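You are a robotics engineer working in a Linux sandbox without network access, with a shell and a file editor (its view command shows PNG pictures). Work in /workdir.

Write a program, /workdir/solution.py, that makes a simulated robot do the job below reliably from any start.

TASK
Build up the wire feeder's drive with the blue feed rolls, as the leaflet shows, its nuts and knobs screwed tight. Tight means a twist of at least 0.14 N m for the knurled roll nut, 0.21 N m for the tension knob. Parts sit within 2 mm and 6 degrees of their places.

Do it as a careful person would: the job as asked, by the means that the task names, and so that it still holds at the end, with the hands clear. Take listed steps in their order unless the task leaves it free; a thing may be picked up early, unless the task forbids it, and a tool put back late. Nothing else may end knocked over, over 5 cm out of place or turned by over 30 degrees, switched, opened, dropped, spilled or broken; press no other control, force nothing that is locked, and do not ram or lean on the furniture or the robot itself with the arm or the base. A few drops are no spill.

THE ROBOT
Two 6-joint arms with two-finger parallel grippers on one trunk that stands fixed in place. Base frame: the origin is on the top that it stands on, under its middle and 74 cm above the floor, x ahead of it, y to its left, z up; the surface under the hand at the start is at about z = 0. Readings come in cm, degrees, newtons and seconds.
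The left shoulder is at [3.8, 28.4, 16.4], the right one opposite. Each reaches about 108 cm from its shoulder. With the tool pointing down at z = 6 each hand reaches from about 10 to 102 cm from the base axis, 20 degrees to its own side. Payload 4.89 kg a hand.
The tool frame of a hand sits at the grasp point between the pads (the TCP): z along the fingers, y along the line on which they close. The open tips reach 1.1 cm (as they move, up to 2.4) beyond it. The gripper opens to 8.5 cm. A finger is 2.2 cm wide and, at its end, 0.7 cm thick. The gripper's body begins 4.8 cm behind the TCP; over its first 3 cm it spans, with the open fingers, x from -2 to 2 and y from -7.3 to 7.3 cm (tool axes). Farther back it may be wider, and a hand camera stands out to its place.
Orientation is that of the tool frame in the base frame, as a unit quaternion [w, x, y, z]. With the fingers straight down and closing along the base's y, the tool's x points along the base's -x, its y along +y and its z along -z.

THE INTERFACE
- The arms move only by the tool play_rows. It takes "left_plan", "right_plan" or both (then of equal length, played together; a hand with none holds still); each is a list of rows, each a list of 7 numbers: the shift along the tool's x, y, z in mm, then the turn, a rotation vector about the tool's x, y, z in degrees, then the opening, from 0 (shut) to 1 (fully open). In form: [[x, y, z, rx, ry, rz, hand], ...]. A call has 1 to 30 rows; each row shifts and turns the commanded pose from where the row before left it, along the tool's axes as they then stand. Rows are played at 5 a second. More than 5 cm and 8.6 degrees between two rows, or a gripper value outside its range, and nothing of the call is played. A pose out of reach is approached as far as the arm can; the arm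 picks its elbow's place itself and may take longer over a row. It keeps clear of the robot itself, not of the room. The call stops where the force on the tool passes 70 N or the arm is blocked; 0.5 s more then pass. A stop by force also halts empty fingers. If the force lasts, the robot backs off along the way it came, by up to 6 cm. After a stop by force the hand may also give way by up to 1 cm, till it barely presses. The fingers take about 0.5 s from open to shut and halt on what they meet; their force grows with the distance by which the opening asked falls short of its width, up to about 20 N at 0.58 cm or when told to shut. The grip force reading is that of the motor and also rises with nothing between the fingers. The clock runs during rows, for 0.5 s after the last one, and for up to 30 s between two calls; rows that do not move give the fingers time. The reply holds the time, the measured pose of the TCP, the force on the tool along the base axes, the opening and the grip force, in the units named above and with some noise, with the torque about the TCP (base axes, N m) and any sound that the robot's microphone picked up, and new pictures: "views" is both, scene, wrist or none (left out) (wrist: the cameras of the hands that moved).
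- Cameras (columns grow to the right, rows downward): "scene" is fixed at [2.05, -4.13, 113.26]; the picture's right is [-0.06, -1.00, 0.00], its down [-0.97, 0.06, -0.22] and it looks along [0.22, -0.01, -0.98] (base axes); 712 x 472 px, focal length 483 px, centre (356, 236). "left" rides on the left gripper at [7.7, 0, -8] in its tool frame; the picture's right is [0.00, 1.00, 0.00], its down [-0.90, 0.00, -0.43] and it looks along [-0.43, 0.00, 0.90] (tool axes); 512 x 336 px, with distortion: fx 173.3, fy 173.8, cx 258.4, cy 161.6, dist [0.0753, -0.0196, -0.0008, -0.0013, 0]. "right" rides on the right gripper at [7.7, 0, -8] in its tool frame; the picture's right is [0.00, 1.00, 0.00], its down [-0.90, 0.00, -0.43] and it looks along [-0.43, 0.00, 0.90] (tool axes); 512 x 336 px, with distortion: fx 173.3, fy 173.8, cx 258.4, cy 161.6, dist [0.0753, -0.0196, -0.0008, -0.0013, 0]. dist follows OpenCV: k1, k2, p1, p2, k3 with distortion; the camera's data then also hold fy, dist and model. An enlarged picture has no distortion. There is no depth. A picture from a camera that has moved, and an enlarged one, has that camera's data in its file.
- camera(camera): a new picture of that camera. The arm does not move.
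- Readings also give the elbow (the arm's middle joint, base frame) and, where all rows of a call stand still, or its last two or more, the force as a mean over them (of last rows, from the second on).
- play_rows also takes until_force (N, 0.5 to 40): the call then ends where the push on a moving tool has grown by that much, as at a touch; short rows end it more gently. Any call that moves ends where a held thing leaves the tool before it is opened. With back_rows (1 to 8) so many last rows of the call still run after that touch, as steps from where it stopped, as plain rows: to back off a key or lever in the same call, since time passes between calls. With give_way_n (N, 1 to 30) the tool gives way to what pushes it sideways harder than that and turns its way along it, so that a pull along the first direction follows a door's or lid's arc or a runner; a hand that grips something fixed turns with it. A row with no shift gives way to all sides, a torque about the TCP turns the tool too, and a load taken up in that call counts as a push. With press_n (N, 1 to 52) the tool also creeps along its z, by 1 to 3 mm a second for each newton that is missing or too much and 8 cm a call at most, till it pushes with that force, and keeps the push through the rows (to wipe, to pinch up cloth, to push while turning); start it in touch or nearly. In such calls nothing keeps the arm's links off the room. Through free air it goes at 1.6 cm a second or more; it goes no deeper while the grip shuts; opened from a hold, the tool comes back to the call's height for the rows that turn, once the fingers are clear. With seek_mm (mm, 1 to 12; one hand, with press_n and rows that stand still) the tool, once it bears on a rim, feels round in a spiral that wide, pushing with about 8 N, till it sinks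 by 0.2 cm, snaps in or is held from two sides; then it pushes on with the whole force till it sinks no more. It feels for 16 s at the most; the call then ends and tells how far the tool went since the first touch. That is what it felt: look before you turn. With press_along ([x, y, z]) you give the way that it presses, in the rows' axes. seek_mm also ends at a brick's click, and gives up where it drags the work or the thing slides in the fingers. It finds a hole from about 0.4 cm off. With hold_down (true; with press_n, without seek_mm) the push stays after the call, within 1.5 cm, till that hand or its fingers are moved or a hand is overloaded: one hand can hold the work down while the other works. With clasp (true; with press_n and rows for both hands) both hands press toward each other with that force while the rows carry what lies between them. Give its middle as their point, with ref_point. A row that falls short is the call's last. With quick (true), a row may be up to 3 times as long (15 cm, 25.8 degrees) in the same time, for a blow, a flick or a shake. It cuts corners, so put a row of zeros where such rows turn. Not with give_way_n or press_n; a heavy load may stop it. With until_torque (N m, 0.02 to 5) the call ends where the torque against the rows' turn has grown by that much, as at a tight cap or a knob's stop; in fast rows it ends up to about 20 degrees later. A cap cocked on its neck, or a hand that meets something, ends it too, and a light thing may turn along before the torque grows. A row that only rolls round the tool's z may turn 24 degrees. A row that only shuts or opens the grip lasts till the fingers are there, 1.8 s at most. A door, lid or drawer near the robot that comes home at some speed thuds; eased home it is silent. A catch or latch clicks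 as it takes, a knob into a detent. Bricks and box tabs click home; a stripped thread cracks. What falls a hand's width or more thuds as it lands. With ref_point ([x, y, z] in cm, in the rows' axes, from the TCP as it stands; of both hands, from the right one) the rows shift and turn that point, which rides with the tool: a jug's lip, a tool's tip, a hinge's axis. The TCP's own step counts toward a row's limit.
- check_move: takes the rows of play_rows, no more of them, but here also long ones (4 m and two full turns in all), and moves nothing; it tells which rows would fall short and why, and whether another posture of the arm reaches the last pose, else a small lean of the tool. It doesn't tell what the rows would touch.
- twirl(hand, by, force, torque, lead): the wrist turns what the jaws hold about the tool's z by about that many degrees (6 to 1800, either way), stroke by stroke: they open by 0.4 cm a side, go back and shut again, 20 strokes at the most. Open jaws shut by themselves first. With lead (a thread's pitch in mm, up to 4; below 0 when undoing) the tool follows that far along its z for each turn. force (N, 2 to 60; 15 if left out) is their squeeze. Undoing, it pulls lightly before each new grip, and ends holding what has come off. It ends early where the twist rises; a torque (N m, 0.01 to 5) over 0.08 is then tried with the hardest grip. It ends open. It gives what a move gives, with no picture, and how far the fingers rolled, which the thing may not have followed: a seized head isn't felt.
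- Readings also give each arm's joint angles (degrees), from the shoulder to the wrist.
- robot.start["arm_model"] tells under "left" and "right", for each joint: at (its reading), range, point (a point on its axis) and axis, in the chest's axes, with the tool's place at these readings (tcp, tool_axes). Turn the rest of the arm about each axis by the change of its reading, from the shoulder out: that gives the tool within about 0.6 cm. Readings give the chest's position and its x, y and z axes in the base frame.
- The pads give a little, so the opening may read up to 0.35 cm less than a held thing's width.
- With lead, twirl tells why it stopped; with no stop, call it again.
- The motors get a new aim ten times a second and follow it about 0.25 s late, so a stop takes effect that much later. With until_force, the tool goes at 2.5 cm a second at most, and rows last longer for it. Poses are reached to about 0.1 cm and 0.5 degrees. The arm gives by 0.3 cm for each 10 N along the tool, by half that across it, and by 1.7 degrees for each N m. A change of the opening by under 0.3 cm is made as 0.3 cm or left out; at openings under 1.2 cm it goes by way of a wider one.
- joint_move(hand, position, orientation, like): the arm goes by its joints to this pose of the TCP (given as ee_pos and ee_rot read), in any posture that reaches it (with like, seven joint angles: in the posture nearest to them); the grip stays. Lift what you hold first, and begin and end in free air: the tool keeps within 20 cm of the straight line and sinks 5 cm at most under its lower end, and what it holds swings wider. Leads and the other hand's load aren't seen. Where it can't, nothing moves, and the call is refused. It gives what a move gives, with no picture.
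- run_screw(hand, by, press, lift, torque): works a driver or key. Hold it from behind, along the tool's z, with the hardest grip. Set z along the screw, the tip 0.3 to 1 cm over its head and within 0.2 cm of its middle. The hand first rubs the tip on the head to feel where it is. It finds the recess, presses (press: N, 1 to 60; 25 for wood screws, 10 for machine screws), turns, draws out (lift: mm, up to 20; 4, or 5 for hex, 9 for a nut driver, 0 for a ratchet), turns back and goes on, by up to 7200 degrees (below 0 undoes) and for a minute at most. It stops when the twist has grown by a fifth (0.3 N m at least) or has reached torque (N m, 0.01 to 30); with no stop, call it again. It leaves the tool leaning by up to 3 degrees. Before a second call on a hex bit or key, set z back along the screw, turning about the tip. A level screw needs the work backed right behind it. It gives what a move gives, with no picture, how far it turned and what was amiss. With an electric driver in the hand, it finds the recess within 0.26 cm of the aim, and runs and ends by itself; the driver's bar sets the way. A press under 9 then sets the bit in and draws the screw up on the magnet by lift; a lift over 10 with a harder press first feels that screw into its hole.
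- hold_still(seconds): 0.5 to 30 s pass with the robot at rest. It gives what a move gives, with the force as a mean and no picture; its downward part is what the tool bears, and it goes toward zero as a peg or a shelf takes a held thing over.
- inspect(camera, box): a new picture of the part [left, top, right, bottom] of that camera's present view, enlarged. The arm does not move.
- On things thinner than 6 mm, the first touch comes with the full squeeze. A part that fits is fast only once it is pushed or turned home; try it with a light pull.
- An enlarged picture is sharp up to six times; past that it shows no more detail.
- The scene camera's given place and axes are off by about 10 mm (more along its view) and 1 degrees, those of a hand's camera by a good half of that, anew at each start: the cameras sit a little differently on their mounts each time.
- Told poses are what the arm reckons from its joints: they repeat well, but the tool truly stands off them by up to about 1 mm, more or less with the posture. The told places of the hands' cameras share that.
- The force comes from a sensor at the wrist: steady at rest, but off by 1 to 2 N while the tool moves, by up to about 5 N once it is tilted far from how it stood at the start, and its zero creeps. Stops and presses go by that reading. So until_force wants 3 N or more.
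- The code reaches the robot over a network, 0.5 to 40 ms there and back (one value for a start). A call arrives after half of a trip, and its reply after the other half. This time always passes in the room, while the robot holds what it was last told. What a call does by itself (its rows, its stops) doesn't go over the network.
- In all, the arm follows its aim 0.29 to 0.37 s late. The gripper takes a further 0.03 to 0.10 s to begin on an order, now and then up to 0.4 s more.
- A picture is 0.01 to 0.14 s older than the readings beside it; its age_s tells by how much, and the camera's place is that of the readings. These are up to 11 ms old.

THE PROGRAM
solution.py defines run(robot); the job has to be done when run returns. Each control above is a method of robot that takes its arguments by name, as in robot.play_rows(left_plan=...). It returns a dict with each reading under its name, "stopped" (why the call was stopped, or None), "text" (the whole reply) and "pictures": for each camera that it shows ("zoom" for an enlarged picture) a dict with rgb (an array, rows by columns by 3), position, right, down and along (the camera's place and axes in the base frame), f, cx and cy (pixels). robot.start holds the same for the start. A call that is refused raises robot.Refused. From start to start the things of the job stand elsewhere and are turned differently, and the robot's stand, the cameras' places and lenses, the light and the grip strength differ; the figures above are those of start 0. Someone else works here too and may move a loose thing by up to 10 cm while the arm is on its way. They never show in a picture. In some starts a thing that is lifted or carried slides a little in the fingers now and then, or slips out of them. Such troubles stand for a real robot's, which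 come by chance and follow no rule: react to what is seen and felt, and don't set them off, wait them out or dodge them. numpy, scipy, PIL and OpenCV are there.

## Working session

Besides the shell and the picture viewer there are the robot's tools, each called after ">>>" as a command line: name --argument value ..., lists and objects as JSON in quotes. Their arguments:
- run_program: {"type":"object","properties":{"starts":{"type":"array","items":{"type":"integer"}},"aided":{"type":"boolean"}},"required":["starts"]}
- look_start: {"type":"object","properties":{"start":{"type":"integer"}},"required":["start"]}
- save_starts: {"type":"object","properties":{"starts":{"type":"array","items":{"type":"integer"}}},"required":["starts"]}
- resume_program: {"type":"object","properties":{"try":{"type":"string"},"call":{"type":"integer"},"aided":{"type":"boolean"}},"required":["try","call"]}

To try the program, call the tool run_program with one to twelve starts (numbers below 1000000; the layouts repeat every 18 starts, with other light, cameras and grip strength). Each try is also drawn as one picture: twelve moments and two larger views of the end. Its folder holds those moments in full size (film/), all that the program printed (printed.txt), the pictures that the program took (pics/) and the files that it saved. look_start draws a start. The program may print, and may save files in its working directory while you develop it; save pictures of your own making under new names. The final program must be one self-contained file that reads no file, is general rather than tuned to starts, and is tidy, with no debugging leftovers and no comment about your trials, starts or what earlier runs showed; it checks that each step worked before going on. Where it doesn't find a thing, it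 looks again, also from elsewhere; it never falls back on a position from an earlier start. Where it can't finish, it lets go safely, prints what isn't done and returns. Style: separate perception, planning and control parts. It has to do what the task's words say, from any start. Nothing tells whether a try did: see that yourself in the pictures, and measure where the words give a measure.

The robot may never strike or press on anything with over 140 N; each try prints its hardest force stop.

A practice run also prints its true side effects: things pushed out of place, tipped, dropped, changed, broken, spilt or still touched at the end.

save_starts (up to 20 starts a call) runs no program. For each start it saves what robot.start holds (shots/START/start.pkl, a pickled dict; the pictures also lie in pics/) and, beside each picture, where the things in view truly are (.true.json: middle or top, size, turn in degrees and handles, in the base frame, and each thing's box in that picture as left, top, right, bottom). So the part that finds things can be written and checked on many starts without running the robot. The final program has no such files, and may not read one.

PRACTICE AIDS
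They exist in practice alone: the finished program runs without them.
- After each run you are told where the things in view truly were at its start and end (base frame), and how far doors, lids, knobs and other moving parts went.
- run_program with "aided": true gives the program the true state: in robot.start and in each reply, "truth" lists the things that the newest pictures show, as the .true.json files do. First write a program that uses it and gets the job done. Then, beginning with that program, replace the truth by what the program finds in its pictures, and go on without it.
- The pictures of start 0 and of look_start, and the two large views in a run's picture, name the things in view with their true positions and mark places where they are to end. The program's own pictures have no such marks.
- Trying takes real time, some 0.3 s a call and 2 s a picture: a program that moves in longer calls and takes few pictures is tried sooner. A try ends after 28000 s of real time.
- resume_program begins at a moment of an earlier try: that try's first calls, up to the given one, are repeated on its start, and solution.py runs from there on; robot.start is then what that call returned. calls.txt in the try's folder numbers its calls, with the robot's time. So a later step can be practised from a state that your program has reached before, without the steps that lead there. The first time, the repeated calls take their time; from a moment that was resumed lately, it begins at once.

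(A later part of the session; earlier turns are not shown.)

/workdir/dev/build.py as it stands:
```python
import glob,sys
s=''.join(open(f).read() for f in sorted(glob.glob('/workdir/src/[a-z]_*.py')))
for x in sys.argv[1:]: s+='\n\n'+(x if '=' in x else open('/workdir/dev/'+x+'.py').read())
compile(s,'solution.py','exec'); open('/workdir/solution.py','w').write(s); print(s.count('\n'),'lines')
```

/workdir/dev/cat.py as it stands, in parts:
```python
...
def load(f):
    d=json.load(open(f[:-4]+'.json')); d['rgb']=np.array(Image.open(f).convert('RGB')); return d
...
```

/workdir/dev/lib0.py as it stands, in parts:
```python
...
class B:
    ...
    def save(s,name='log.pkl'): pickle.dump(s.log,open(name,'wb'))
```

```bash
cd /workdir; ls start0/pics shots | head -40; python3 - <<'EOF'
import json,glob
f=sorted(glob.glob('/workdir/shots/*/pics/*scene*.true.json')+glob.glob('/workdir/shots/*/*scene*.true.json'))
print(len(f)); d=json.load(open(f[0]))
for t in (d if isinstance(d,list) else d.get('things',d))[:20]: print(json.dumps(t)[:330])
EOF
```

```text
shots:
0
1
10
11
12
13
14
15
16
17
2
3
4
5
6
7
8
9

start0/pics:
000_left.json
000_left.png
000_right.json
000_right.png
000_scene.json
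000_scene.png
18
{"name": "drive pinion", "centre": [44.5, 15.1, 1.2], "size": [4.0, 3.9, 2.4], "yaw": 15.0, "tilt": 0, "foot_top_z": [0.0, 2.4], "box": [262, 174, 279, 190]}
{"name": "brass wire guide", "centre": [30.9, -32.5, 2.0], "size": [2.0, 1.2, 4.0], "yaw": -113.0, "tilt": 0, "foot_top_z": [0.0, 4.0], "box": [463, 215, 476, 226]}
{"name": "carrier gear", "centre": [20.3, 5.6, 1.3], "size": [5.2, 5.2, 2.6], "yaw": 46.0, "tilt": 0, "foot_top_z": [0.0, 2.7], "box": [302, 265, 324, 287]}
{"name": "blue feed roll", "centre": [52.0, 28.6, 0.7], "size": [3.9, 3.9, 1.4], "yaw": 106.0, "tilt": 0, "foot_top_z": [0.0, 1.4], "box": [207, 149, 224, 165]}
{"name": "pressure arm", "centre": [34.1, 29.8, 1.5], "size": [6.2, 5.4, 3.0], "yaw": 11.0, "tilt": 0, "foot_top_z": [0.0, 3.0], "box": [194, 212, 221, 241]}
{"name": "carrier gear", "centre": [43.7, -28.6, 1.3], "size": [5.2, 5.2, 2.6], "yaw": 80.0, "tilt": 0, "foot_top_z": [0.0, 2.7], "box": [436, 164, 457, 184]}
{"name": "blue feed roll", "centre": [29.6, -49.6, 0.7], "size": [3.9, 3.9, 1.4], "yaw": -42.0, "tilt": 0, "foot_top_z": [0.0, 1.4], "box": [530, 214, 548, 231]}
{"name": "pressure arm", "centre": [45.6, -12.0, 1.5], "size": [6.2, 5.4, 3.0], "yaw": -73.0, "tilt": 0, "foot_top_z": [0.0, 3.0], "box": [363, 153, 390, 180]}
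{"name": "knurled roll nut", "centre": [25.3, 19.9, 0.9], "size": [2.6, 2.6, 1.7], "yaw": -39.0, "tilt": 0, "foot_top_z": [0.0, 1.7], "box": [246, 253, 258, 265]}
{"name": "tension knob", "centre": [16.1, 23.3, 1.3], "size": [3.2, 2.9, 2.5], "yaw": 2.0, "tilt": 0, "foot_top_z": [0.0, 2.5], "box": [230, 291, 244, 305]}
{"name": "knurled roll nut", "centre": [18.8, -4.6, 0.9], "size": [2.6, 2.6, 1.7], "yaw": -111.0, "tilt": 0, "foot_top_z": [0.0, 1.7], "box": [351, 273, 362, 285]}
{"name": "tension knob", "centre": [15.1, -18.9, 1.3], "size": [3.2, 2.9, 2.5], "yaw": -85.0, "tilt": 0, "foot_top_z": [0.0, 2.5], "box": [412, 283, 426, 297]}
{"name": "feeder leaflet", "centre": [62.2, -9.2, 13.3], "size": [42.0, 19.3, 26.5], "yaw": -91.0, "tilt": 0, "foot_top_z": [0.0, 26.5], "box": [262, 26, 459, 149]}
{"name": "red feed roll", "centre": [33.5, 17.5, 0.7], "size": [3.9, 3.9, 1.4], "yaw": -90.0, "tilt": 0, "foot_top_z": [0.0, 1.4], "box": [253, 217, 270, 234]}
```

View /workdir/runs/041_start131/film.png

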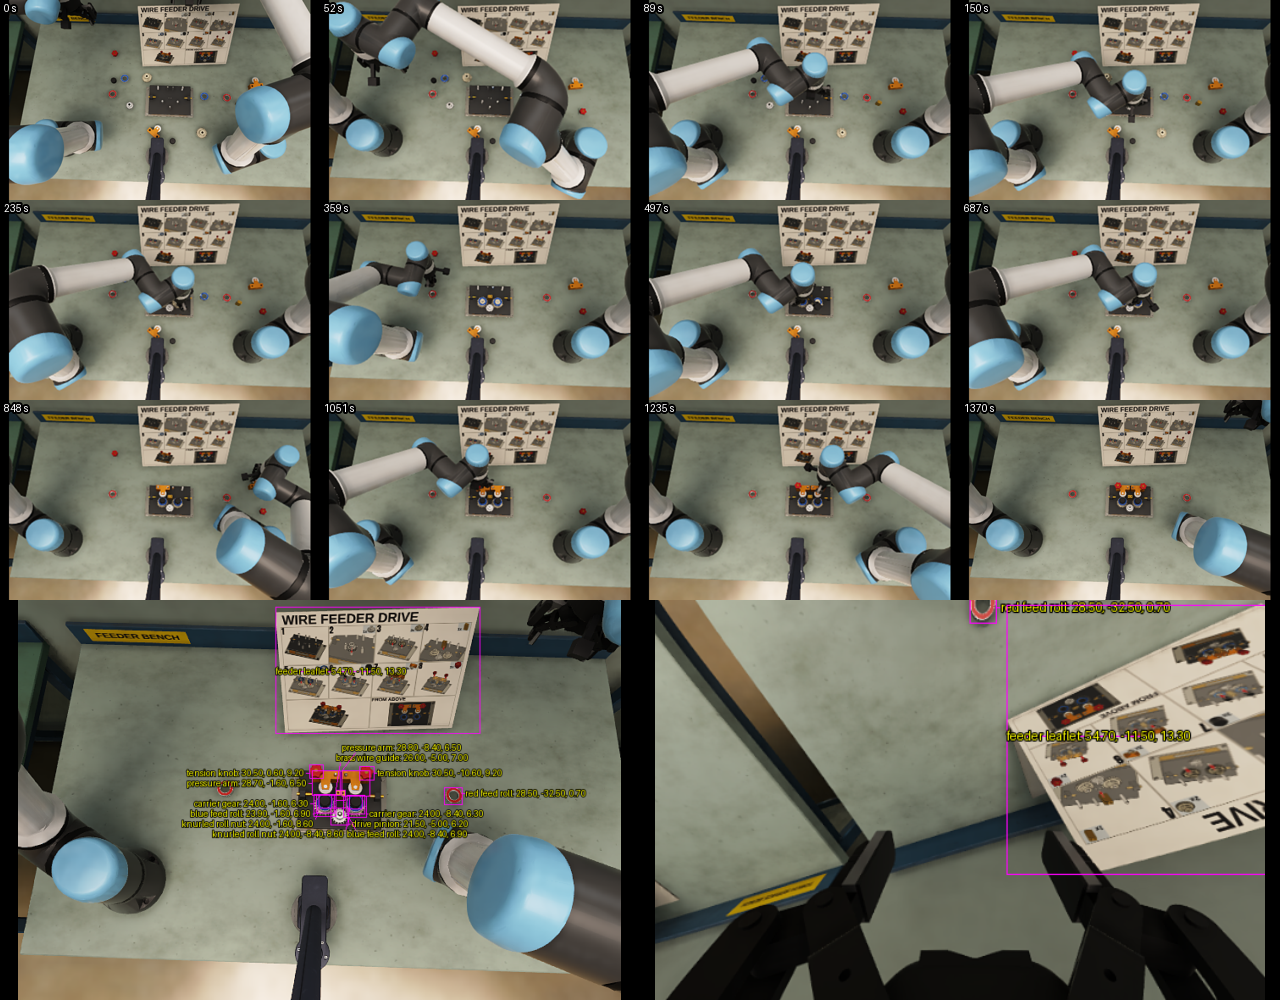

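```bash
cd /workdir; ls runs | head -30 | tr '\n' ' '; ls out; for r in runs/00[1-6]*; do echo $r $(ls $r/pics | wc -l); done; grep -H -E "FINAL|TURN" runs/03[5-9]*/log.txt | cut -c6-120
```

```text
002_start0 003_start0 004_start0 005_start0 006_start0 007_start0 008_start0 008_start1 008_start13 008_start16 008_start17 008_start3 008_start4 008_start8 008_start9 009_start0 010_start0 010_start18 010_start36 011_start0 011_start54 011_start72 012_start0 013_start0 014_start0 015_start0 016_start0 016_start18 016_start36 016_start54 a.png
b.png
cal_left0.pkl
runs/002_start0 16
runs/003_start0 30
runs/004_start0 54
runs/005_start0 68
runs/006_start0 6
035_start13/log.txt:[c888 t1229 cpu42] FINAL bad 0 | pinion -0, r gear 4, r gear -5,  guide, d roll, d roll, ll nut
035_start14/log.txt:[c873 t1157 cpu42] FINAL bad 0 | pinion -0, r gear 5, r gear -4,  guide, d roll, d roll, ll nut
035_start15/log.txt:[c886 t1237 cpu49] FINAL bad 0 | pinion -1, r gear 5, r gear -4,  guide, d roll, d roll, ll nut
035_start16/log.txt:[c1152 t1598 cpu74] FINAL bad 1 | pinion 0, r gear BAD d[-0.02 -6.9 ] dz0.0 t0 y-4, r gear -4, 
035_start17/log.txt:[c1030 t1416 cpu113] FINAL bad 0 | pinion 0, r gear 4, r gear -4,  guide, d roll, d roll, ll nu
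035_start2/log.txt:[c937 t1303 cpu42] FINAL bad 0 | pinion -1, r gear 5, r gear -4,  guide, d roll, d roll, ll nut,
035_start9/log.txt:[c1179 t1696 cpu338] FINAL bad 0 | pinion 0, r gear 5, r gear -5,  guide, d roll, d roll, ll nut
036_start2/log.txt:[c1587 t2164 cpu432] FINAL bad 1 | pinion -1, r gear 6, r gear -4,  guide, d roll, d roll, ll nu
037_start20/log.txt:[c1753 t2460 cpu458] FINAL bad 1 | pinion -3, r gear 5, r gear -0,  guide BAD d[0.   0.01] dz0.
037_start22/log.txt:[c1729 t2217 cpu321] FINAL bad 2 | pinion BAD d[0.09 0.  ] dz0.0 t0 y-9, r gear -4, r gear 2,  
037_start23/log.txt:[c402 t648 cpu235] FINAL bad 12 | pinion BAD d[7.18 2.48] dz-1.0 t119 y-17, r gear BAD d[13.71 
038_start108/log.txt:[c910 t1268 cpu46] FINAL bad 0 | pinion 1, r gear 4, r gear -5,  guide, d roll, d roll, ll nut
038_start109/log.txt:[c1020 t1392 cpu57] FINAL bad 1 | pinion BAD d[-0.16  0.1 ] dz0.0 t0 y-8, r gear -3, r gear 1,
038_start110/log.txt:[c1039 t1433 cpu101] FINAL bad 0 | pinion 0, r gear 5, r gear -5,  guide, d roll, d roll, ll n
038_start111/log.txt:[c893 t1253 cpu54] FINAL bad 0 | pinion -0, r gear 4, r gear -5,  guide, d roll, d roll, ll nu
038_start112/log.txt:[c1008 t1377 cpu97] FINAL bad 0 | pinion -0, r gear 5, r gear -4,  guide, d roll, d roll, ll n
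038_start113/log.txt:[c937 t1308 cpu63] FINAL bad 0 | pinion 0, r gear 4, r gear -4,  guide, d roll, d roll, ll nut
038_start114/log.txt:[c887 t1249 cpu45] FINAL bad 0 | pinion 1, r gear 4, r gear -5,  guide, d roll, d roll, ll nut
038_start115/log.txt:[c1000 t1591 cpu351] FINAL bad 0 | pinion -1, r gear 4, r gear -4,  guide, d roll, d roll, ll 
038_start116/log.txt:[c954 t1287 cpu69] FINAL bad 0 | pinion -0, r gear 5, r gear -4,  guide, d roll, d roll, ll nu
039_start117/log.txt:[c904 t1250 cpu59] TURN -11.0
039_start117/log.txt:[c926 t1268 cpu59] TURN 7.6056901470735525
039_start117/log.txt:[c951 t1296 cpu60] FINAL bad 0 | pinion -1, r gear -7, r gear -1,  guide, d roll, d roll, ll n
039_start118/log.txt:[c827 t1181 cpu31] TURN 8.0
039_start118/log.txt:[c849 t1200 cpu32] TURN -7.60307473203914
039_start118/log.txt:[c874 t1225 cpu32] FINAL bad 0 | pinion -0, r gear 2, r gear -6,  guide, d roll, d roll, ll nu
039_start119/log.txt:[c870 t1215 cpu47] TURN 11.0
039_start119/log.txt:[c892 t1234 cpu47] TURN -8.926262659684895
039_start119/log.txt:[c917 t1257 cpu48] FINAL bad 0 | pinion -0, r gear 2, r gear -7,  guide, d roll, d roll, ll nu
```

```bash
cd /workdir; python3 dev/build.py; awk 'length>120' solution.py | wc -l; grep -n -E "truth|open\(|pickle|debug|TODO" solution.py; cp solution.py /tmp/final_v1.py
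```

```text
2210 lines
0
```

>>> run_program --starts '[207,208,209,210,211,212,213,214,215,216,217,218]'

```text
start 207: the program ran to its end; ended at 1234 s after 910 calls; force stops 0; side effects: none; picture: runs/042_start207/film.png
truly, at the start (base frame, cm): drive pinion middle [22.9, 33.5, 1.2], turned -175.0 degrees; brass wire guide middle [22.1, -35.8, 2.0], turned -10.0 degrees; blue feed roll middle [13.7, 0.2, 0.7], turned 69.0 degrees; pressure arm middle [28.9, 18.8, 1.5], turned -115.0 degrees; carrier gear middle [38.7, 14.7, 1.3], turned 32.0 degrees; blue feed roll middle [18.8, -29.8, 0.7], turned -98.0 degrees; pressure arm middle [-2.1, -11.2, 1.5], turned -124.0 degrees; knurled roll nut middle [17.3, 22.7, 0.9], turned 38.0 degrees; tension knob middle [38.6, 0.2, 1.3], turned -90.0 degrees; knurled roll nut middle [39.5, -27.8, 0.9], turned 30.0 degrees; tension knob middle [55.6, -24.3, 1.3], turned -41.0 degrees; feeder leaflet middle [56.0, 11.7, 13.3], turned -92.0 degrees; red feed roll middle [28.5, 27.5, 0.7], turned -90.0 degrees; red feed roll middle [28.5, -27.5, 0.7], turned -90.0 degrees
truly, at the end (base frame, cm): drive pinion middle [21.5, 0.0, 6.2], turned -150.0 degrees; brass wire guide middle [26.0, 0.0, 7.0], turned 90.0 degrees; carrier gear middle [24.0, -3.4, 6.3], turned 160.0 degrees; blue feed roll middle [24.0, 3.4, 6.9], turned 97.0 degrees; pressure arm middle [28.7, 3.4, 6.5], turned -90.0 degrees; carrier gear middle [24.0, 3.4, 6.3], turned 35.0 degrees; blue feed roll middle [24.0, -3.4, 6.9], turned -101.0 degrees; pressure arm middle [28.8, -3.4, 6.5], turned -90.0 degrees; knurled roll nut middle [24.0, 3.4, 8.6], turned 51.0 degrees; tension knob middle [30.5, 5.6, 9.2],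 turned -61.0 degrees; knurled roll nut middle [24.0, -3.4, 8.6], turned 98.0 degrees; tension knob middle [30.5, -5.6, 9.2], turned -12.0 degrees; red feed roll middle [28.5, -27.5, 0.7], turned -90.0 degrees
Another try at the drive pinion: it is no longer where it was.
The drive is built up, with its nuts and knobs tight.

start 208: the program ran to its end; ended at 1202 s after 894 calls; force stops 0; side effects: none; picture: runs/042_start208/film.png
truly, at the start (base frame, cm): drive pinion middle [16.6, 12.6, 1.2], turned 158.0 degrees; brass wire guide middle [46.8, 16.2, 2.0], turned -91.0 degrees; carrier gear middle [42.9, 52.1, 1.3], turned 95.0 degrees; blue feed roll middle [21.7, 29.4, 0.7], turned 36.0 degrees; pressure arm middle [38.9, 30.8, 1.5], turned 171.0 degrees; carrier gear middle [20.0, -3.6, 1.3], turned -113.0 degrees; blue feed roll middle [20.8, -33.6, 0.7], turned -160.0 degrees; pressure arm middle [24.4, -21.3, 1.5], turned -25.0 degrees; knurled roll nut middle [20.3, 18.7, 0.9], turned 102.0 degrees; tension knob middle [40.9, 39.3, 1.3], turned 54.0 degrees; knurled roll nut middle [30.7, -4.2, 0.9], turned -59.0 degrees; tension knob middle [50.1, -19.0, 1.3], turned 20.0 degrees; feeder leaflet middle [62.6, 14.2, 13.3], turned -90.0 degrees; red feed roll middle [33.5, 37.5, 0.7], turned -90.0 degrees; red feed roll middle [33.5, -17.5, 0.7], turned -90.0 degrees
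truly, at the end (base frame, cm): drive pinion middle [26.5, 10.0, 6.2], turned 149.0 degrees; brass wire guide middle [31.0, 10.0, 7.0], turned -90.0 degrees; carrier gear middle [29.0, 6.6, 6.3], turned 113.0 degrees; blue feed roll middle [28.9, 13.4, 6.9], turned 33.0 degrees; pressure arm middle [33.7, 13.5, 6.5], turned -90.0 degrees; carrier gear middle [29.0, 13.4, 6.3], turned -116.0 degrees; blue feed roll middle [28.9, 6.6, 6.9], turned -161.0 degrees; pressure arm middle [33.8, 6.7, 6.5], turned -91.0 degrees; knurled roll nut middle [29.0, 13.4, 8.6], turned -125.0 degrees; tension knob middle [35.5, 15.6, 9.2], turned 51.0 degrees; knurled roll nut middle [29.0, 6.6, 8.6], turned -39.0 degrees; tension knob middle [35.5, 4.4, 9.2], turned 27.0 degrees; red feed roll middle [33.5, 37.5, 0.7], turned -90.0 degrees; feeder leaflet middle [62.6, 14.2, 13.3], turned -90.0 degrees
Another try at the pressure arm: it has slid in the fingers.
The drive is built up, with its nuts and knobs tight.

start 209: the program ran to its end; ended at 1227 s after 880 calls; force stops 0; side effects: none; picture: runs/042_start209/film.png
truly, at the start (base frame, cm): drive pinion middle [46.4, 17.9, 1.2], turned 146.0 degrees; brass wire guide middle [16.2, -31.5, 2.0], turned 80.0 degrees; carrier gear middle [13.0, -7.6, 1.3], turned -148.0 degrees; blue feed roll middle [43.1, -3.0, 0.7], turned -43.0 degrees; pressure arm middle [59.0, 21.0, 1.5], turned 154.0 degrees; carrier gear middle [18.1, -39.6, 1.3], turned -46.0 degrees; blue feed roll middle [43.4, -24.9, 0.7], turned 65.0 degrees; pressure arm middle [35.0, -28.8, 1.5], turned 122.0 degrees; knurled roll nut middle [46.0, 31.2, 0.9], turned 32.0 degrees; knurled roll nut middle [25.7, -29.3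, 0.9], turned -151.0 degrees; tension knob middle [42.6, -43.1, 1.3], turned -131.0 degrees; feeder leaflet middle [59.4, -10.9, 13.3], turned -89.0 degrees; red feed roll middle [33.5, -37.5, 0.7], turned -90.0 degrees; red feed roll middle [33.5, 17.5, 0.7], turned -90.0 degrees
truly, at the end (base frame, cm): drive pinion middle [26.5, -10.0, 6.2], turned 150.0 degrees; brass wire guide middle [31.0, -10.0, 7.0], turned 90.0 degrees; carrier gear middle [29.0, -6.6, 6.3], turned -146.0 degrees; blue feed roll middle [29.1, -6.6, 6.9], turned -90.0 degrees; pressure arm middle [33.8, -13.4, 6.5], turned -90.0 degrees; carrier gear middle [29.0, -13.4, 6.3], turned -50.0 degrees; blue feed roll middle [29.0, -13.3, 6.9], turned 67.0 degrees; pressure arm middle [33.8, -6.6, 6.5], turned -90.0 degrees; knurled roll nut middle [29.0, -13.4, 8.6], turned 49.0 degrees; tension knob middle [35.5, -4.4, 9.2], turned 143.0 degrees; knurled roll nut middle [29.0, -6.6, 8.6], turned -131.0 degrees; tension knob middle [35.5, -15.6, 9.2], turned -91.0 degrees; red feed roll middle [33.5, -37.5, 0.7], turned -90.0 degrees; feeder leaflet middle [59.4, -10.9, 13.3], turned -89.0 degrees
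The drive is built up, with its nuts and knobs tight.

start 210: the program ran to its end; ended at 1417 s after 1006 calls; force stops 0; side effects: none; picture: runs/042_start210/film.png
truly, at the start (base frame, cm): drive pinion middle [14.9, -17.0, 1.2], turned 172.0 degrees; brass wire guide middle [41.0, -18.0, 2.0], turned -66.0 degrees; carrier gear middle [32.5, 31.6, 1.3], turned 24.0 degrees; blue feed roll middle [29.7, 3.4, 0.7], turned -157.0 degrees; pressure arm middle [43.1, 13.2, 1.5], turned -6.0 degrees; carrier gear middle [39.0, -1.1, 1.3], turned 45.0 degrees; pressure arm middle [47.3, -48.6, 1.5], turned -11.0 degrees; knurled roll nut middle [23.2, 11.4, 0.9], turned -10.0 degrees; tension knob middle [17.3, -10.5, 1.3], turned 45.0 degrees; knurled roll nut middle [21.9, -50.7, 0.9], turned 107.0 degrees; tension knob middle [43.8, -33.0, 1.3], turned 171.0 degrees; feeder leaflet middle [60.6, -12.2, 13.3], turned -92.0 degrees; red feed roll middle [33.5, -42.5, 0.7], turned -90.0 degrees; red feed roll middle [33.5, 12.5, 0.7], turned -90.0 degrees
truly, at the end (base frame, cm): drive pinion middle [26.5, -15.0, 6.2], turned 149.0 degrees; brass wire guide middle [31.0, -15.0, 7.0], turned -90.0 degrees; carrier gear middle [29.0, -11.6, 6.3], turned 22.0 degrees; blue feed roll middle [29.0, -11.5, 6.9], turned -159.0 degrees; pressure arm middle [33.7, -11.6, 6.5], turned -90.0 degrees; carrier gear middle [29.0, -18.4, 6.3], turned 44.0 degrees; blue feed roll middle [29.1, -18.4, 6.9], turned -5.0 degrees; pressure arm middle [33.8, -18.4, 6.5], turned -90.0 degrees; knurled roll nut middle [29.0, -11.6, 8.6], turned -1.0 degrees; tension knob middle [35.5, -9.4, 9.2], turned 41.0 degrees; knurled roll nut middle [29.0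, -18.4, 8.6], turned -149.0 degrees; tension knob middle [35.5, -20.6, 9.2], turned -156.0 degrees; red feed roll middle [33.5, -42.5, 0.7], turned -90.0 degrees; feeder leaflet middle [60.6, -12.2, 13.3], turned -92.0 degrees
Another try at the brass wire guide: it has slid in the fingers.
The drive is built up, with its nuts and knobs tight.

start 211: the program ran to its end; ended at 1288 s after 924 calls; force stops 0; side effects: none; picture: runs/042_start211/film.png
truly, at the start (base frame, cm): drive pinion middle [37.6, 28.6, 1.2], turned 66.0 degrees; brass wire guide middle [10.3, -17.6, 2.0], turned -43.0 degrees; carrier gear middle [19.0, -9.2, 1.3], turned 174.0 degrees; blue feed roll middle [37.4, 19.1, 0.7], turned -100.0 degrees; pressure arm middle [50.2, 20.4, 1.5], turned 13.0 degrees; carrier gear middle [40.9, -47.8, 1.3], turned 117.0 degrees; blue feed roll middle [20.9, -19.2, 0.7], turned 52.0 degrees; pressure arm middle [18.4, -31.7, 1.5], turned -108.0 degrees; knurled roll nut middle [38.0, 5.7, 0.9], turned -144.0 degrees; tension knob middle [13.7, 11.1, 1.3], turned -34.0 degrees; knurled roll nut middle [26.1, -35.3, 0.9], turned -153.0 degrees; tension knob middle [16.3, -49.5, 1.3], turned 110.0 degrees; feeder leaflet middle [56.7, -13.6, 13.3], turned -93.0 degrees
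truly, at the end (base frame, cm): drive pinion middle [26.5, -15.0, 6.2], turned 91.0 degrees; brass wire guide middle [31.0, -15.0, 7.0], turned -90.0 degrees; carrier gear middle [29.0, -11.6, 6.3], turned -176.0 degrees; blue feed roll middle [29.1, -18.4, 6.9], turned -101.0 degrees; pressure arm middle [33.8, -18.4, 6.5], turned -90.0 degrees; carrier gear middle [29.0, -18.4, 6.3], turned 115.0 degrees; blue feed roll middle [29.1, -11.7, 6.9], turned -28.0 degrees; pressure arm middle [33.8, -11.6, 6.5], turned -90.0 degrees; knurled roll nut middle [29.0, -11.6, 8.6], turned -130.0 degrees; tension knob middle [35.5, -9.4, 9.2], turned -43.0 degrees; knurled roll nut middle [29.0, -18.4, 8.6], turned -142.0 degrees; tension knob middle [35.5, -20.6, 9.2], turned 143.0 degrees; red feed roll middle [33.5, -42.5, 0.7], turned -90.0 degrees; feeder leaflet middle [56.7, -13.6, 13.3], turned -93.0 degrees
The drive is built up, with its nuts and knobs tight.

start 212: the program ran to its end; ended at 1328 s after 992 calls; force stops 0; side effects: none; picture: runs/042_start212/film.png
truly, at the start (base frame, cm): drive pinion middle [41.1, 34.7, 1.2], turned -106.0 degrees; brass wire guide middle [43.2, -13.7, 2.0], turned -39.0 degrees; carrier gear middle [14.2, -0.1, 1.3], turned -156.0 degrees; blue feed roll middle [12.6, 29.7, 0.7], turned 88.0 degrees; pressure arm middle [34.9, 14.0, 1.5], turned 161.0 degrees; carrier gear middle [37.4, -42.3, 1.3], turned -99.0 degrees; blue feed roll middle [15.9, -10.2, 0.7], turned -14.0 degrees; pressure arm middle [34.8, -53.2, 1.5], turned 125.0 degrees; knurled roll nut middle [52.6, 25.6, 0.9], turned -53.0 degrees; tension knob middle [13.6, 19.8, 1.3], turned -166.0 degrees; knurled roll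 nut middle [25.8, -19.8, 0.9], turned -140.0 degrees; feeder leaflet middle [59.1, -5.7, 13.3], turned -86.0 degrees; red feed roll middle [33.5, 22.5, 0.7], turned -90.0 degrees
truly, at the end (base frame, cm): drive pinion middle [26.5, -5.0, 6.2], turned -90.0 degrees; brass wire guide middle [31.0, -5.0, 7.0], turned -90.0 degrees; carrier gear middle [29.0, -1.6, 6.3], turned -161.0 degrees; blue feed roll middle [28.9, -8.4, 6.9], turned 90.0 degrees; pressure arm middle [33.7, -1.6, 6.5], turned -90.0 degrees; carrier gear middle [29.0, -8.4, 6.3], turned -95.0 degrees; blue feed roll middle [28.9, -1.5, 6.9], turned -11.0 degrees; pressure arm middle [33.7, -8.4, 6.5], turned -90.0 degrees; knurled roll nut middle [29.0, -8.4, 8.6], turned -1.0 degrees; tension knob middle [35.5, 0.6, 9.2], turned 166.0 degrees; knurled roll nut middle [29.0, -1.6, 8.6], turned -55.0 degrees; tension knob middle [35.5, -10.6, 9.2], turned -161.0 degrees; red feed roll middle [33.5, 22.5, 0.7], turned -90.0 degrees
Another try at the drive pinion: it has slid in the fingers.
Another try at the pressure arm: it left the fingers.
The drive is built up, with its nuts and knobs tight.

start 213: the program ran to its end; ended at 1197 s after 906 calls; force stops 0; side effects: none; picture: runs/042_start213/film.png
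truly, at the start (base frame, cm): drive pinion middle [16.4, -11.5, 1.2], turned 142.0 degrees; brass wire guide middle [21.0, -33.5, 2.0], turned -112.0 degrees; carrier gear middle [34.9, 36.9, 1.3], turned 5.0 degrees; blue feed roll middle [16.0, 9.4, 0.7], turned 83.0 degrees; pressure arm middle [38.5, 19.5, 1.5], turned -116.0 degrees; carrier gear middle [27.5, -38.7, 1.3], turned 132.0 degrees; blue feed roll middle [18.8, -22.2, 0.7], turned -4.0 degrees; pressure arm middle [48.4, -28.9, 1.5], turned -163.0 degrees; tension knob middle [9.6, 18.8, 1.3], turned 1.0 degrees; knurled roll nut middle [19.3, -27.9, 0.9], turned 156.0 degrees; tension knob middle [29.5, -13.9, 1.3], turned -43.0 degrees; feeder leaflet middle [56.9, -1.0, 13.3], turned -100.0 degrees; red feed roll middle [33.5, -27.5, 0.7], turned -90.0 degrees; red feed roll middle [33.5, 27.5, 0.7], turned -90.0 degrees
truly, at the end (base frame, cm): drive pinion middle [26.5, 0.0, 6.2], turned 150.0 degrees; brass wire guide middle [31.0, 0.0, 7.0], turned -90.0 degrees; carrier gear middle [29.0, 3.4, 6.3], turned 4.0 degrees; blue feed roll middle [29.0, 3.4, 6.9], turned 79.0 degrees; pressure arm middle [33.7, 3.5, 6.5], turned -90.0 degrees; carrier gear middle [29.0, -3.4, 6.3], turned 130.0 degrees; blue feed roll middle [29.0, -3.4, 6.9], turned 0.0 degrees; pressure arm middle [33.8, -3.4, 6.5], turned -91.0 degrees; knurled roll nut middle [29.0, -3.4, 8.6], turned 0.0 degrees; tension knob middle [35.5, -5.6, 9.2], turned -13.0 degrees; knurled roll nut middle [29.0, 3.4, 8.6], turned -161.0 degrees; tension knob middle [35.5, 5.6, 9.2], turned 50.0 degrees; red feed roll middle [33.5, -27.5, 0.7], turned -90.0 degrees
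Another try at the knurled roll nut: it has slid in the fingers.
Another try at the pressure arm: it has slid in the fingers.
The drive is built up, with its nuts and knobs tight.

start 214: the program ran to its end; ended at 1517 s after 1105 calls; force stops 0; side effects: none; picture: runs/042_start214/film.png
truly, at the start (base frame, cm): drive pinion middle [35.4, 23.3, 1.2], turned 101.0 degrees; brass wire guide middle [55.7, -28.8, 2.0], turned -97.0 degrees; carrier gear middle [13.0, 9.4, 1.3], turned 50.0 degrees; blue feed roll middle [25.8, 44.8, 0.7], turned 179.0 degrees; pressure arm middle [53.3, 27.0, 1.5], turned -51.0 degrees; carrier gear middle [27.0, -46.2, 1.3], turned -167.0 degrees; blue feed roll middle [11.1, -15.7, 0.7], turned -108.0 degrees; pressure arm middle [16.0, -24.6, 1.5], turned 134.0 degrees; knurled roll nut middle [24.8, 36.7, 0.9], turned 46.0 degrees; tension knob middle [16.7, 28.8, 1.3], turned -12.0 degrees; knurled roll nut middle [19.5, -38.1, 0.9], turned 85.0 degrees; tension knob middle [33.3, -37.7, 1.3], turned -78.0 degrees; feeder leaflet middle [54.4, -1.2, 13.3], turned -82.0 degrees; red feed roll middle [28.5, 27.5, 0.7], turned -90.0 degrees
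truly, at the end (base frame, cm): drive pinion middle [21.5, 0.0, 6.2], turned 90.0 degrees; brass wire guide middle [26.0, 0.0, 7.0], turned -90.0 degrees; carrier gear middle [24.0, 3.4, 6.3], turned 49.0 degrees; blue feed roll middle [24.0, -3.4, 6.9], turned 180.0 degrees; pressure arm middle [28.8, -3.4, 6.5], turned -90.0 degrees; carrier gear middle [24.0, -3.4, 6.3], turned -155.0 degrees; blue feed roll middle [24.0, 3.4, 6.9], turned -108.0 degrees; pressure arm middle [41.9, 44.8, 1.5], turned -90.0 degrees; knurled roll nut middle [24.0, 3.4, 8.6], turned 63.0 degrees; tension knob middle [30.5, 5.6, 9.3], turned 26.0 degrees; knurled roll nut middle [24.0, -3.4, 8.6], turned 175.0 degrees; tension knob middle [30.5, -5.6, 9.2], turned -17.0 degrees; red feed roll middle [28.5, -27.5, 0.7], turned -90.0 degrees
Another try at the drive pinion: it is no longer where it was.
The drive is built up, with its nuts and knobs tight.

start 215: the program ran to its end; ended at 1446 s after 1023 calls; force stops 0; side effects: none; picture: runs/042_start215/film.png
truly, at the start (base frame, cm): drive pinion middle [27.1, 16.4, 1.2], turned 12.0 degrees; brass wire guide middle [36.9, -30.7, 2.0], turned 49.0 degrees; carrier gear middle [24.8, 29.8, 1.3], turned -124.0 degrees; blue feed roll middle [41.4, -4.8, 0.7], turned -143.0 degrees; pressure arm middle [42.4, 21.2, 1.5], turned 62.0 degrees; blue feed roll middle [41.7, -24.6, 0.7], turned -60.0 degrees; pressure arm middle [16.1, -18.9, 1.5], turned -51.0 degrees; knurled roll nut middle [56.0, 13.8, 0.9], turned 136.0 degrees; tension knob middle [35.0, 26.5, 1.3], turned -115.0 degrees; knurled roll nut middle [13.3, -30.9, 0.9], turned -28.0 degrees; tension knob middle [45.0, -39.1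, 1.3], turned 113.0 degrees; feeder leaflet middle [59.0, -12.9, 13.3], turned -83.0 degrees; red feed roll middle [33.5, -37.5, 0.7], turned -90.0 degrees
truly, at the end (base frame, cm): drive pinion middle [26.6, -10.0, 6.2], turned 30.0 degrees; brass wire guide middle [31.0, -10.0, 7.0], turned 90.0 degrees; carrier gear middle [29.0, -6.6, 6.3], turned -131.0 degrees; blue feed roll middle [29.0, -6.5, 6.9], turned -89.0 degrees; pressure arm middle [33.7, -6.6, 6.5], turned -90.0 degrees; carrier gear middle [29.0, -13.4, 6.3], turned -65.0 degrees; blue feed roll middle [29.0, -13.3, 6.9], turned -58.0 degrees; pressure arm middle [33.7, -13.4, 6.5], turned -90.0 degrees; knurled roll nut middle [29.0, -13.4, 8.6], turned 142.0 degrees; tension knob middle [35.5, -4.4, 9.2], turned -99.0 degrees; knurled roll nut middle [29.0, -6.6, 8.6], turned -11.0 degrees; tension knob middle [35.5, -15.6, 9.2], turned 143.0 degrees; red feed roll middle [33.5, -37.5, 0.7], turned -90.0 degrees; feeder leaflet middle [59.0, -12.9, 13.3], turned -83.0 degrees
Another try at the carrier gear: no way to take it.
Another try at the carrier gear: no way to take it.
Another try at the carrier gear: it is no longer where it was.
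The drive is built up, with its nuts and knobs tight.

start 216: the program ran to its end; ended at 1241 s after 888 calls; force stops 0; side effects: none; picture: runs/042_start216/film.png
truly, at the start (base frame, cm): drive pinion middle [44.5, 15.1, 1.2], turned 15.0 degrees; brass wire guide middle [30.9, -32.5, 2.0], turned -113.0 degrees; carrier gear middle [20.3, 5.6, 1.3], turned 46.0 degrees; blue feed roll middle [52.0, 28.6, 0.7], turned 106.0 degrees; pressure arm middle [34.1, 29.8, 1.5], turned 11.0 degrees; carrier gear middle [43.7, -28.6, 1.3], turned 80.0 degrees; blue feed roll middle [29.6, -49.6, 0.7], turned -42.0 degrees; pressure arm middle [45.6, -12.0, 1.5], turned -73.0 degrees; knurled roll nut middle [25.3, 19.9, 0.9], turned -39.0 degrees; tension knob middle [16.1, 23.3, 1.3], turned 2.0 degrees; knurled roll nut middle [18.8, -4.6, 0.9], turned -111.0 degrees; tension knob middle [15.1, -18.9, 1.3], turned -85.0 degrees; feeder leaflet middle [62.2, -9.2, 13.3], turned -91.0 degrees; red feed roll middle [33.5, 17.5, 0.7], turned -90.0 degrees; red feed roll middle [33.5, -37.5, 0.7], turned -90.0 degrees
truly, at the end (base frame, cm): drive pinion middle [26.5, -10.0, 6.2], turned 30.0 degrees; brass wire guide middle [31.0, -10.0, 7.0], turned -90.0 degrees; carrier gear middle [29.0, -6.6, 6.3], turned 35.0 degrees; blue feed roll middle [29.0, -6.6, 6.9], turned 101.0 degrees; pressure arm middle [33.7, -13.4, 6.5], turned -90.0 degrees; carrier gear middle [29.0, -13.4, 6.3], turned 86.0 degrees; blue feed roll middle [29.0, -13.4, 6.9], turned -44.0 degrees; pressure arm middle [33.7, -6.6, 6.5], turned -90.0 degrees; knurled roll nut middle [29.0, -13.4, 8.6], turned -28.0 degrees; tension knob middle [35.5, -4.4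, 9.2], turned -20.0 degrees; knurled roll nut middle [29.0, -6.6, 8.6], turned -94.0 degrees; tension knob middle [35.5, -15.6, 9.2], turned -45.0 degrees; red feed roll middle [33.5, 17.5, 0.7], turned -90.0 degrees
The drive is built up, with its nuts and knobs tight.

start 217: the program ran to its end; ended at 1261 s after 917 calls; force stops 0; side effects: none; picture: runs/042_start217/film.png
truly, at the start (base frame, cm): drive pinion middle [37.0, 44.5, 1.2], turned 77.0 degrees; brass wire guide middle [23.0, -16.6, 2.0], turned 103.0 degrees; carrier gear middle [19.4, 33.9, 1.3], turned 18.0 degrees; blue feed roll middle [41.4, 23.1, 0.7], turned -77.0 degrees; pressure arm middle [43.2, -3.5, 1.5], turned -34.0 degrees; carrier gear middle [12.2, 13.4, 1.3], turned -163.0 degrees; blue feed roll middle [14.1, -25.1, 0.7], turned 76.0 degrees; pressure arm middle [32.7, -25.0, 1.5], turned -96.0 degrees; knurled roll nut middle [20.8, 45.8, 0.9], turned 164.0 degrees; tension knob middle [44.0, 46.3, 1.3], turned 77.0 degrees; knurled roll nut middle [56.8, -12.8, 0.9], turned -73.0 degrees; tension knob middle [50.3, -30.7, 1.3], turned -103.0 degrees; feeder leaflet middle [61.5, 17.2, 13.3], turned -89.0 degrees; red feed roll middle [33.5, -17.5, 0.7], turned -90.0 degrees
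truly, at the end (base frame, cm): drive pinion middle [26.5, 10.0, 6.2], turned 90.0 degrees; brass wire guide middle [31.0, 10.0, 7.0], turned 90.0 degrees; carrier gear middle [29.0, 6.6, 6.3], turned 26.0 degrees; blue feed roll middle [29.0, 13.4, 6.9], turned -79.0 degrees; pressure arm middle [33.8, 13.4, 6.5], turned -89.0 degrees; carrier gear middle [29.0, 13.4, 6.3], turned -160.0 degrees; blue feed roll middle [29.0, 6.6, 6.9], turned 78.0 degrees; pressure arm middle [33.7, 6.6, 6.5], turned -90.0 degrees; knurled roll nut middle [29.0, 6.6, 8.6], turned -174.0 degrees; tension knob middle [35.5, 15.6, 9.2], turned 44.0 degrees; knurled roll nut middle [29.0, 13.4, 8.6], turned -21.0 degrees; tension knob middle [35.5, 4.4, 9.2], turned -66.0 degrees; red feed roll middle [33.5, -17.5, 0.7], turned -90.0 degrees
The drive is built up, with its nuts and knobs tight.

start 218: the program ran to its end; ended at 1329 s after 966 calls; force stops 0; side effects: none; picture: runs/042_start218/film.png
truly, at the start (base frame, cm): drive pinion middle [18.5, -10.7, 1.2], turned -44.0 degrees; brass wire guide middle [32.8, -19.4, 2.0], turned 86.0 degrees; carrier gear middle [42.1, 2.0, 1.3], turned 12.0 degrees; blue feed roll middle [34.6, 19.9, 0.7], turned 105.0 degrees; pressure arm middle [29.6, 43.9, 1.5], turned 141.0 degrees; carrier gear middle [48.8, -38.2, 1.3], turned 21.0 degrees; blue feed roll middle [12.6, -22.9, 0.7], turned -7.0 degrees; pressure arm middle [42.3, -18.5, 1.5], turned 130.0 degrees; knurled roll nut middle [20.8, 18.2, 0.9], turned -24.0 degrees; tension knob middle [58.9, 21.4, 1.3], turned 11.0 degrees; tension knob middle [41.5, -35.0, 1.3], turned 88.0 degrees; feeder leaflet middle [59.8, -5.5, 13.3], turned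 -84.0 degrees; red feed roll middle [33.5, -27.5, 0.7], turned -90.0 degrees; red feed roll middle [33.5, 27.5, 0.7], turned -90.0 degrees
truly, at the end (base frame, cm): drive pinion middle [26.5, 0.0, 6.2], turned -30.0 degrees; brass wire guide middle [31.0, 0.0, 7.0], turned 90.0 degrees; carrier gear middle [29.0, 3.4, 6.3], turned 19.0 degrees; blue feed roll middle [29.1, 3.4, 6.9], turned 102.0 degrees; pressure arm middle [33.7, -3.3, 6.5], turned -90.0 degrees; carrier gear middle [29.0, -3.4, 6.3], turned 26.0 degrees; blue feed roll middle [29.0, -3.3, 6.9], turned -11.0 degrees; pressure arm middle [33.8, 3.5, 6.5], turned -90.0 degrees; knurled roll nut middle [29.0, 3.4, 8.6], turned -14.0 degrees; tension knob middle [35.5, -5.6, 9.2], turned -35.0 degrees; knurled roll nut middle [29.0, -3.4, 8.6], turned -4.0 degrees; tension knob middle [35.5, 5.6, 9.2], turned 111.0 degrees
The drive is built up, with its nuts and knobs tight.
```

View /workdir/runs/042_start214/film.png

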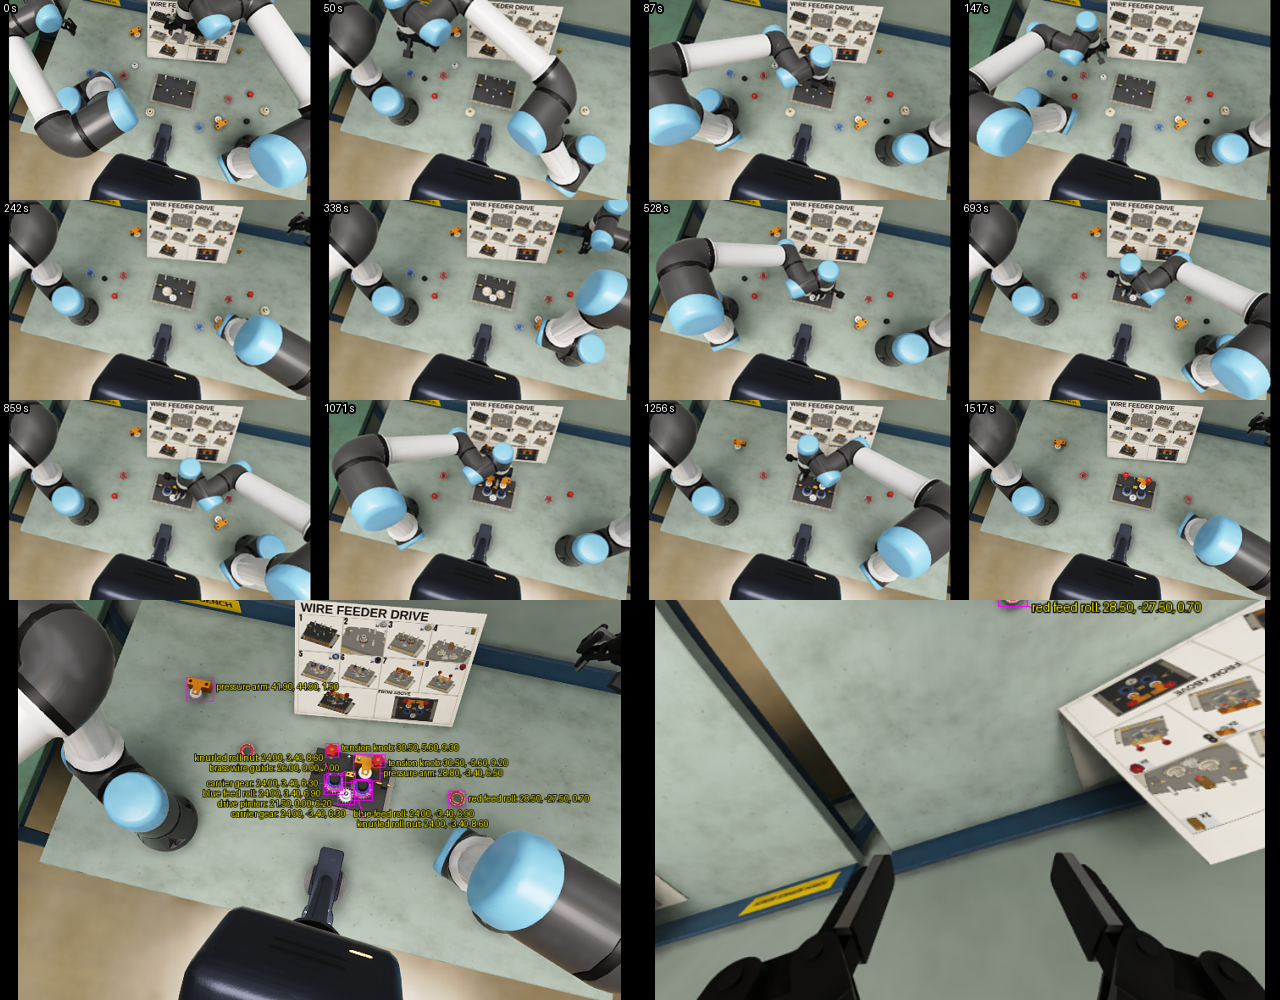

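```bash
cd /workdir; ls runs/042_start214/film; ls runs/042_start214/pics | wc -l; ls runs/042_start214/pics | tail -3; cat runs/042_start214/printed.txt; awk '{print $1,$2,$4}' runs/042_start214/calls.txt | awk '$3=="inspect"{printf "%s@%d ",$1,$2}' | tr ' ' '\n' | awk -F@ '$2>650' | tr '\n' ' '
```

```text
00_0s.png
01_50s.png
02_87s.png
03_147s.png
04_242s.png
05_338s.png
06_528s.png
07_693s.png
08_859s.png
09_1071s.png
10_1256s.png
11_1517s.png
564
973_zoom.png
979_zoom.json
979_zoom.png
Another try at the drive pinion: it is no longer where it was.
The drive is built up, with its nuts and knobs tight.
595@718 596@718 599@720 600@720 603@721 604@721 607@724 608@724 611@733 616@738 628@753 629@753 632@755 635@756 638@758 642@770 647@776 652@783 714@913 715@913 718@915 719@915 722@916 723@916 726@919 727@919 730@922 735@928 747@944 748@944 751@946 754@948 757@949 760@963 765@968 770@977 780@992 781@992 784@994 785@994 788@996 789@996 797@1016 800@1018 803@1021 806@1026 807@1026 810@1030 815@1035 820@1044 847@1094 848@1094 851@1096 854@1098 857@1099 860@1114 865@1119 870@1127 880@1142 881@1142 884@1144 885@1144 888@1145 889@1145 897@1167 900@1168 903@1170 906@1173 907@1173 910@1179 915@1184 920@1190 984@1330 985@1330 988@1331 989@1331 992@1333 993@1333 996@1336 997@1336 1000@1341 1005@1346 1010@1352 1081@1503 1082@1503 1085@1504 1086@1504 1089@1506 1090@1506 1093@1508 1094@1508 1097@1510 1098@1510 1101@1511 1102@1511 
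```

```bash
cd /workdir; cat > /tmp/m.py <<'EOF'
import glob,sys,json,cv2,numpy as np
from PIL import Image
run,a,b=sys.argv[1],int(sys.argv[2]),int(sys.argv[3])
F=sorted(glob.glob(f'/workdir/runs/{run}/pics/*.png'),key=lambda f:int(f.split('/')[-1].split('_')[0]))
calls=[l.split() for l in open(f'/workdir/runs/{run}/calls.txt') if 'inspect' in l or 'camera' in l]
F=[f for f in F if 'zoom' in f]
T=[]
for f,c in zip(F,calls):
    if a<=int(c[0])<=b:
        im=np.array(Image.open(f).convert('RGB').resize((320,210))); cv2.putText(im,f'{c[0]} t{c[1]}',(3,15),0,.5,(255,255,0)); T.append(im)
n=5; T+=[0*T[0]]*(-len(T)%n)
Image.fromarray(np.vstack([np.hstack(T[i:i+n]) for i in range(0,len(T),n)])).save('/workdir/out/a.png'); print(len(F),len(calls),len(T))
EOF
python3 /tmp/m.py 042_start214 847 1010; sed -n '878,925p' runs/042_start214/calls.txt | awk '{printf "%s %s %s | ",$1,$2,$4}'
```

```text
279 279 35
878 1139.0 check_move | 879 1142.4 play_rows | 880 1142.4 inspect | 881 1142.4 inspect | 882 1142.5 check_move | 883 1144.1 play_rows | 884 1144.1 inspect | 885 1144.1 inspect | 886 1144.2 check_move | 887 1145.8 play_rows | 888 1145.8 inspect | 889 1145.8 inspect | 890 1146.0 check_move | 891 1148.7 play_rows | 892 1155.5 play_rows | 893 1157.0 play_rows | 894 1163.2 play_rows | 895 1163.2 check_move | 896 1167.1 play_rows | 897 1167.1 inspect | 898 1167.1 check_move | 899 1168.8 play_rows | 900 1168.8 inspect | 901 1168.8 check_move | 902 1170.5 play_rows | 903 1170.5 inspect | 904 1170.6 check_move | 905 1173.3 play_rows | 906 1173.3 inspect | 907 1173.3 inspect | 908 1173.6 check_move | 909 1179.0 play_rows | 910 1179.0 inspect | 911 1180.5 play_rows | 912 1181.8 play_rows | 913 1182.8 play_rows | 914 1184.5 play_rows | 915 1184.5 inspect | 916 1185.8 play_rows | 917 1185.9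 check_move | 918 1186.8 play_rows | 919 1190.2 play_rows | 920 1190.2 inspect | 921 1191.1 play_rows | 922 1192.0 play_rows | 923 1193.4 play_rows | 924 1194.7 play_rows | 925 1195.5 play_rows | 
```

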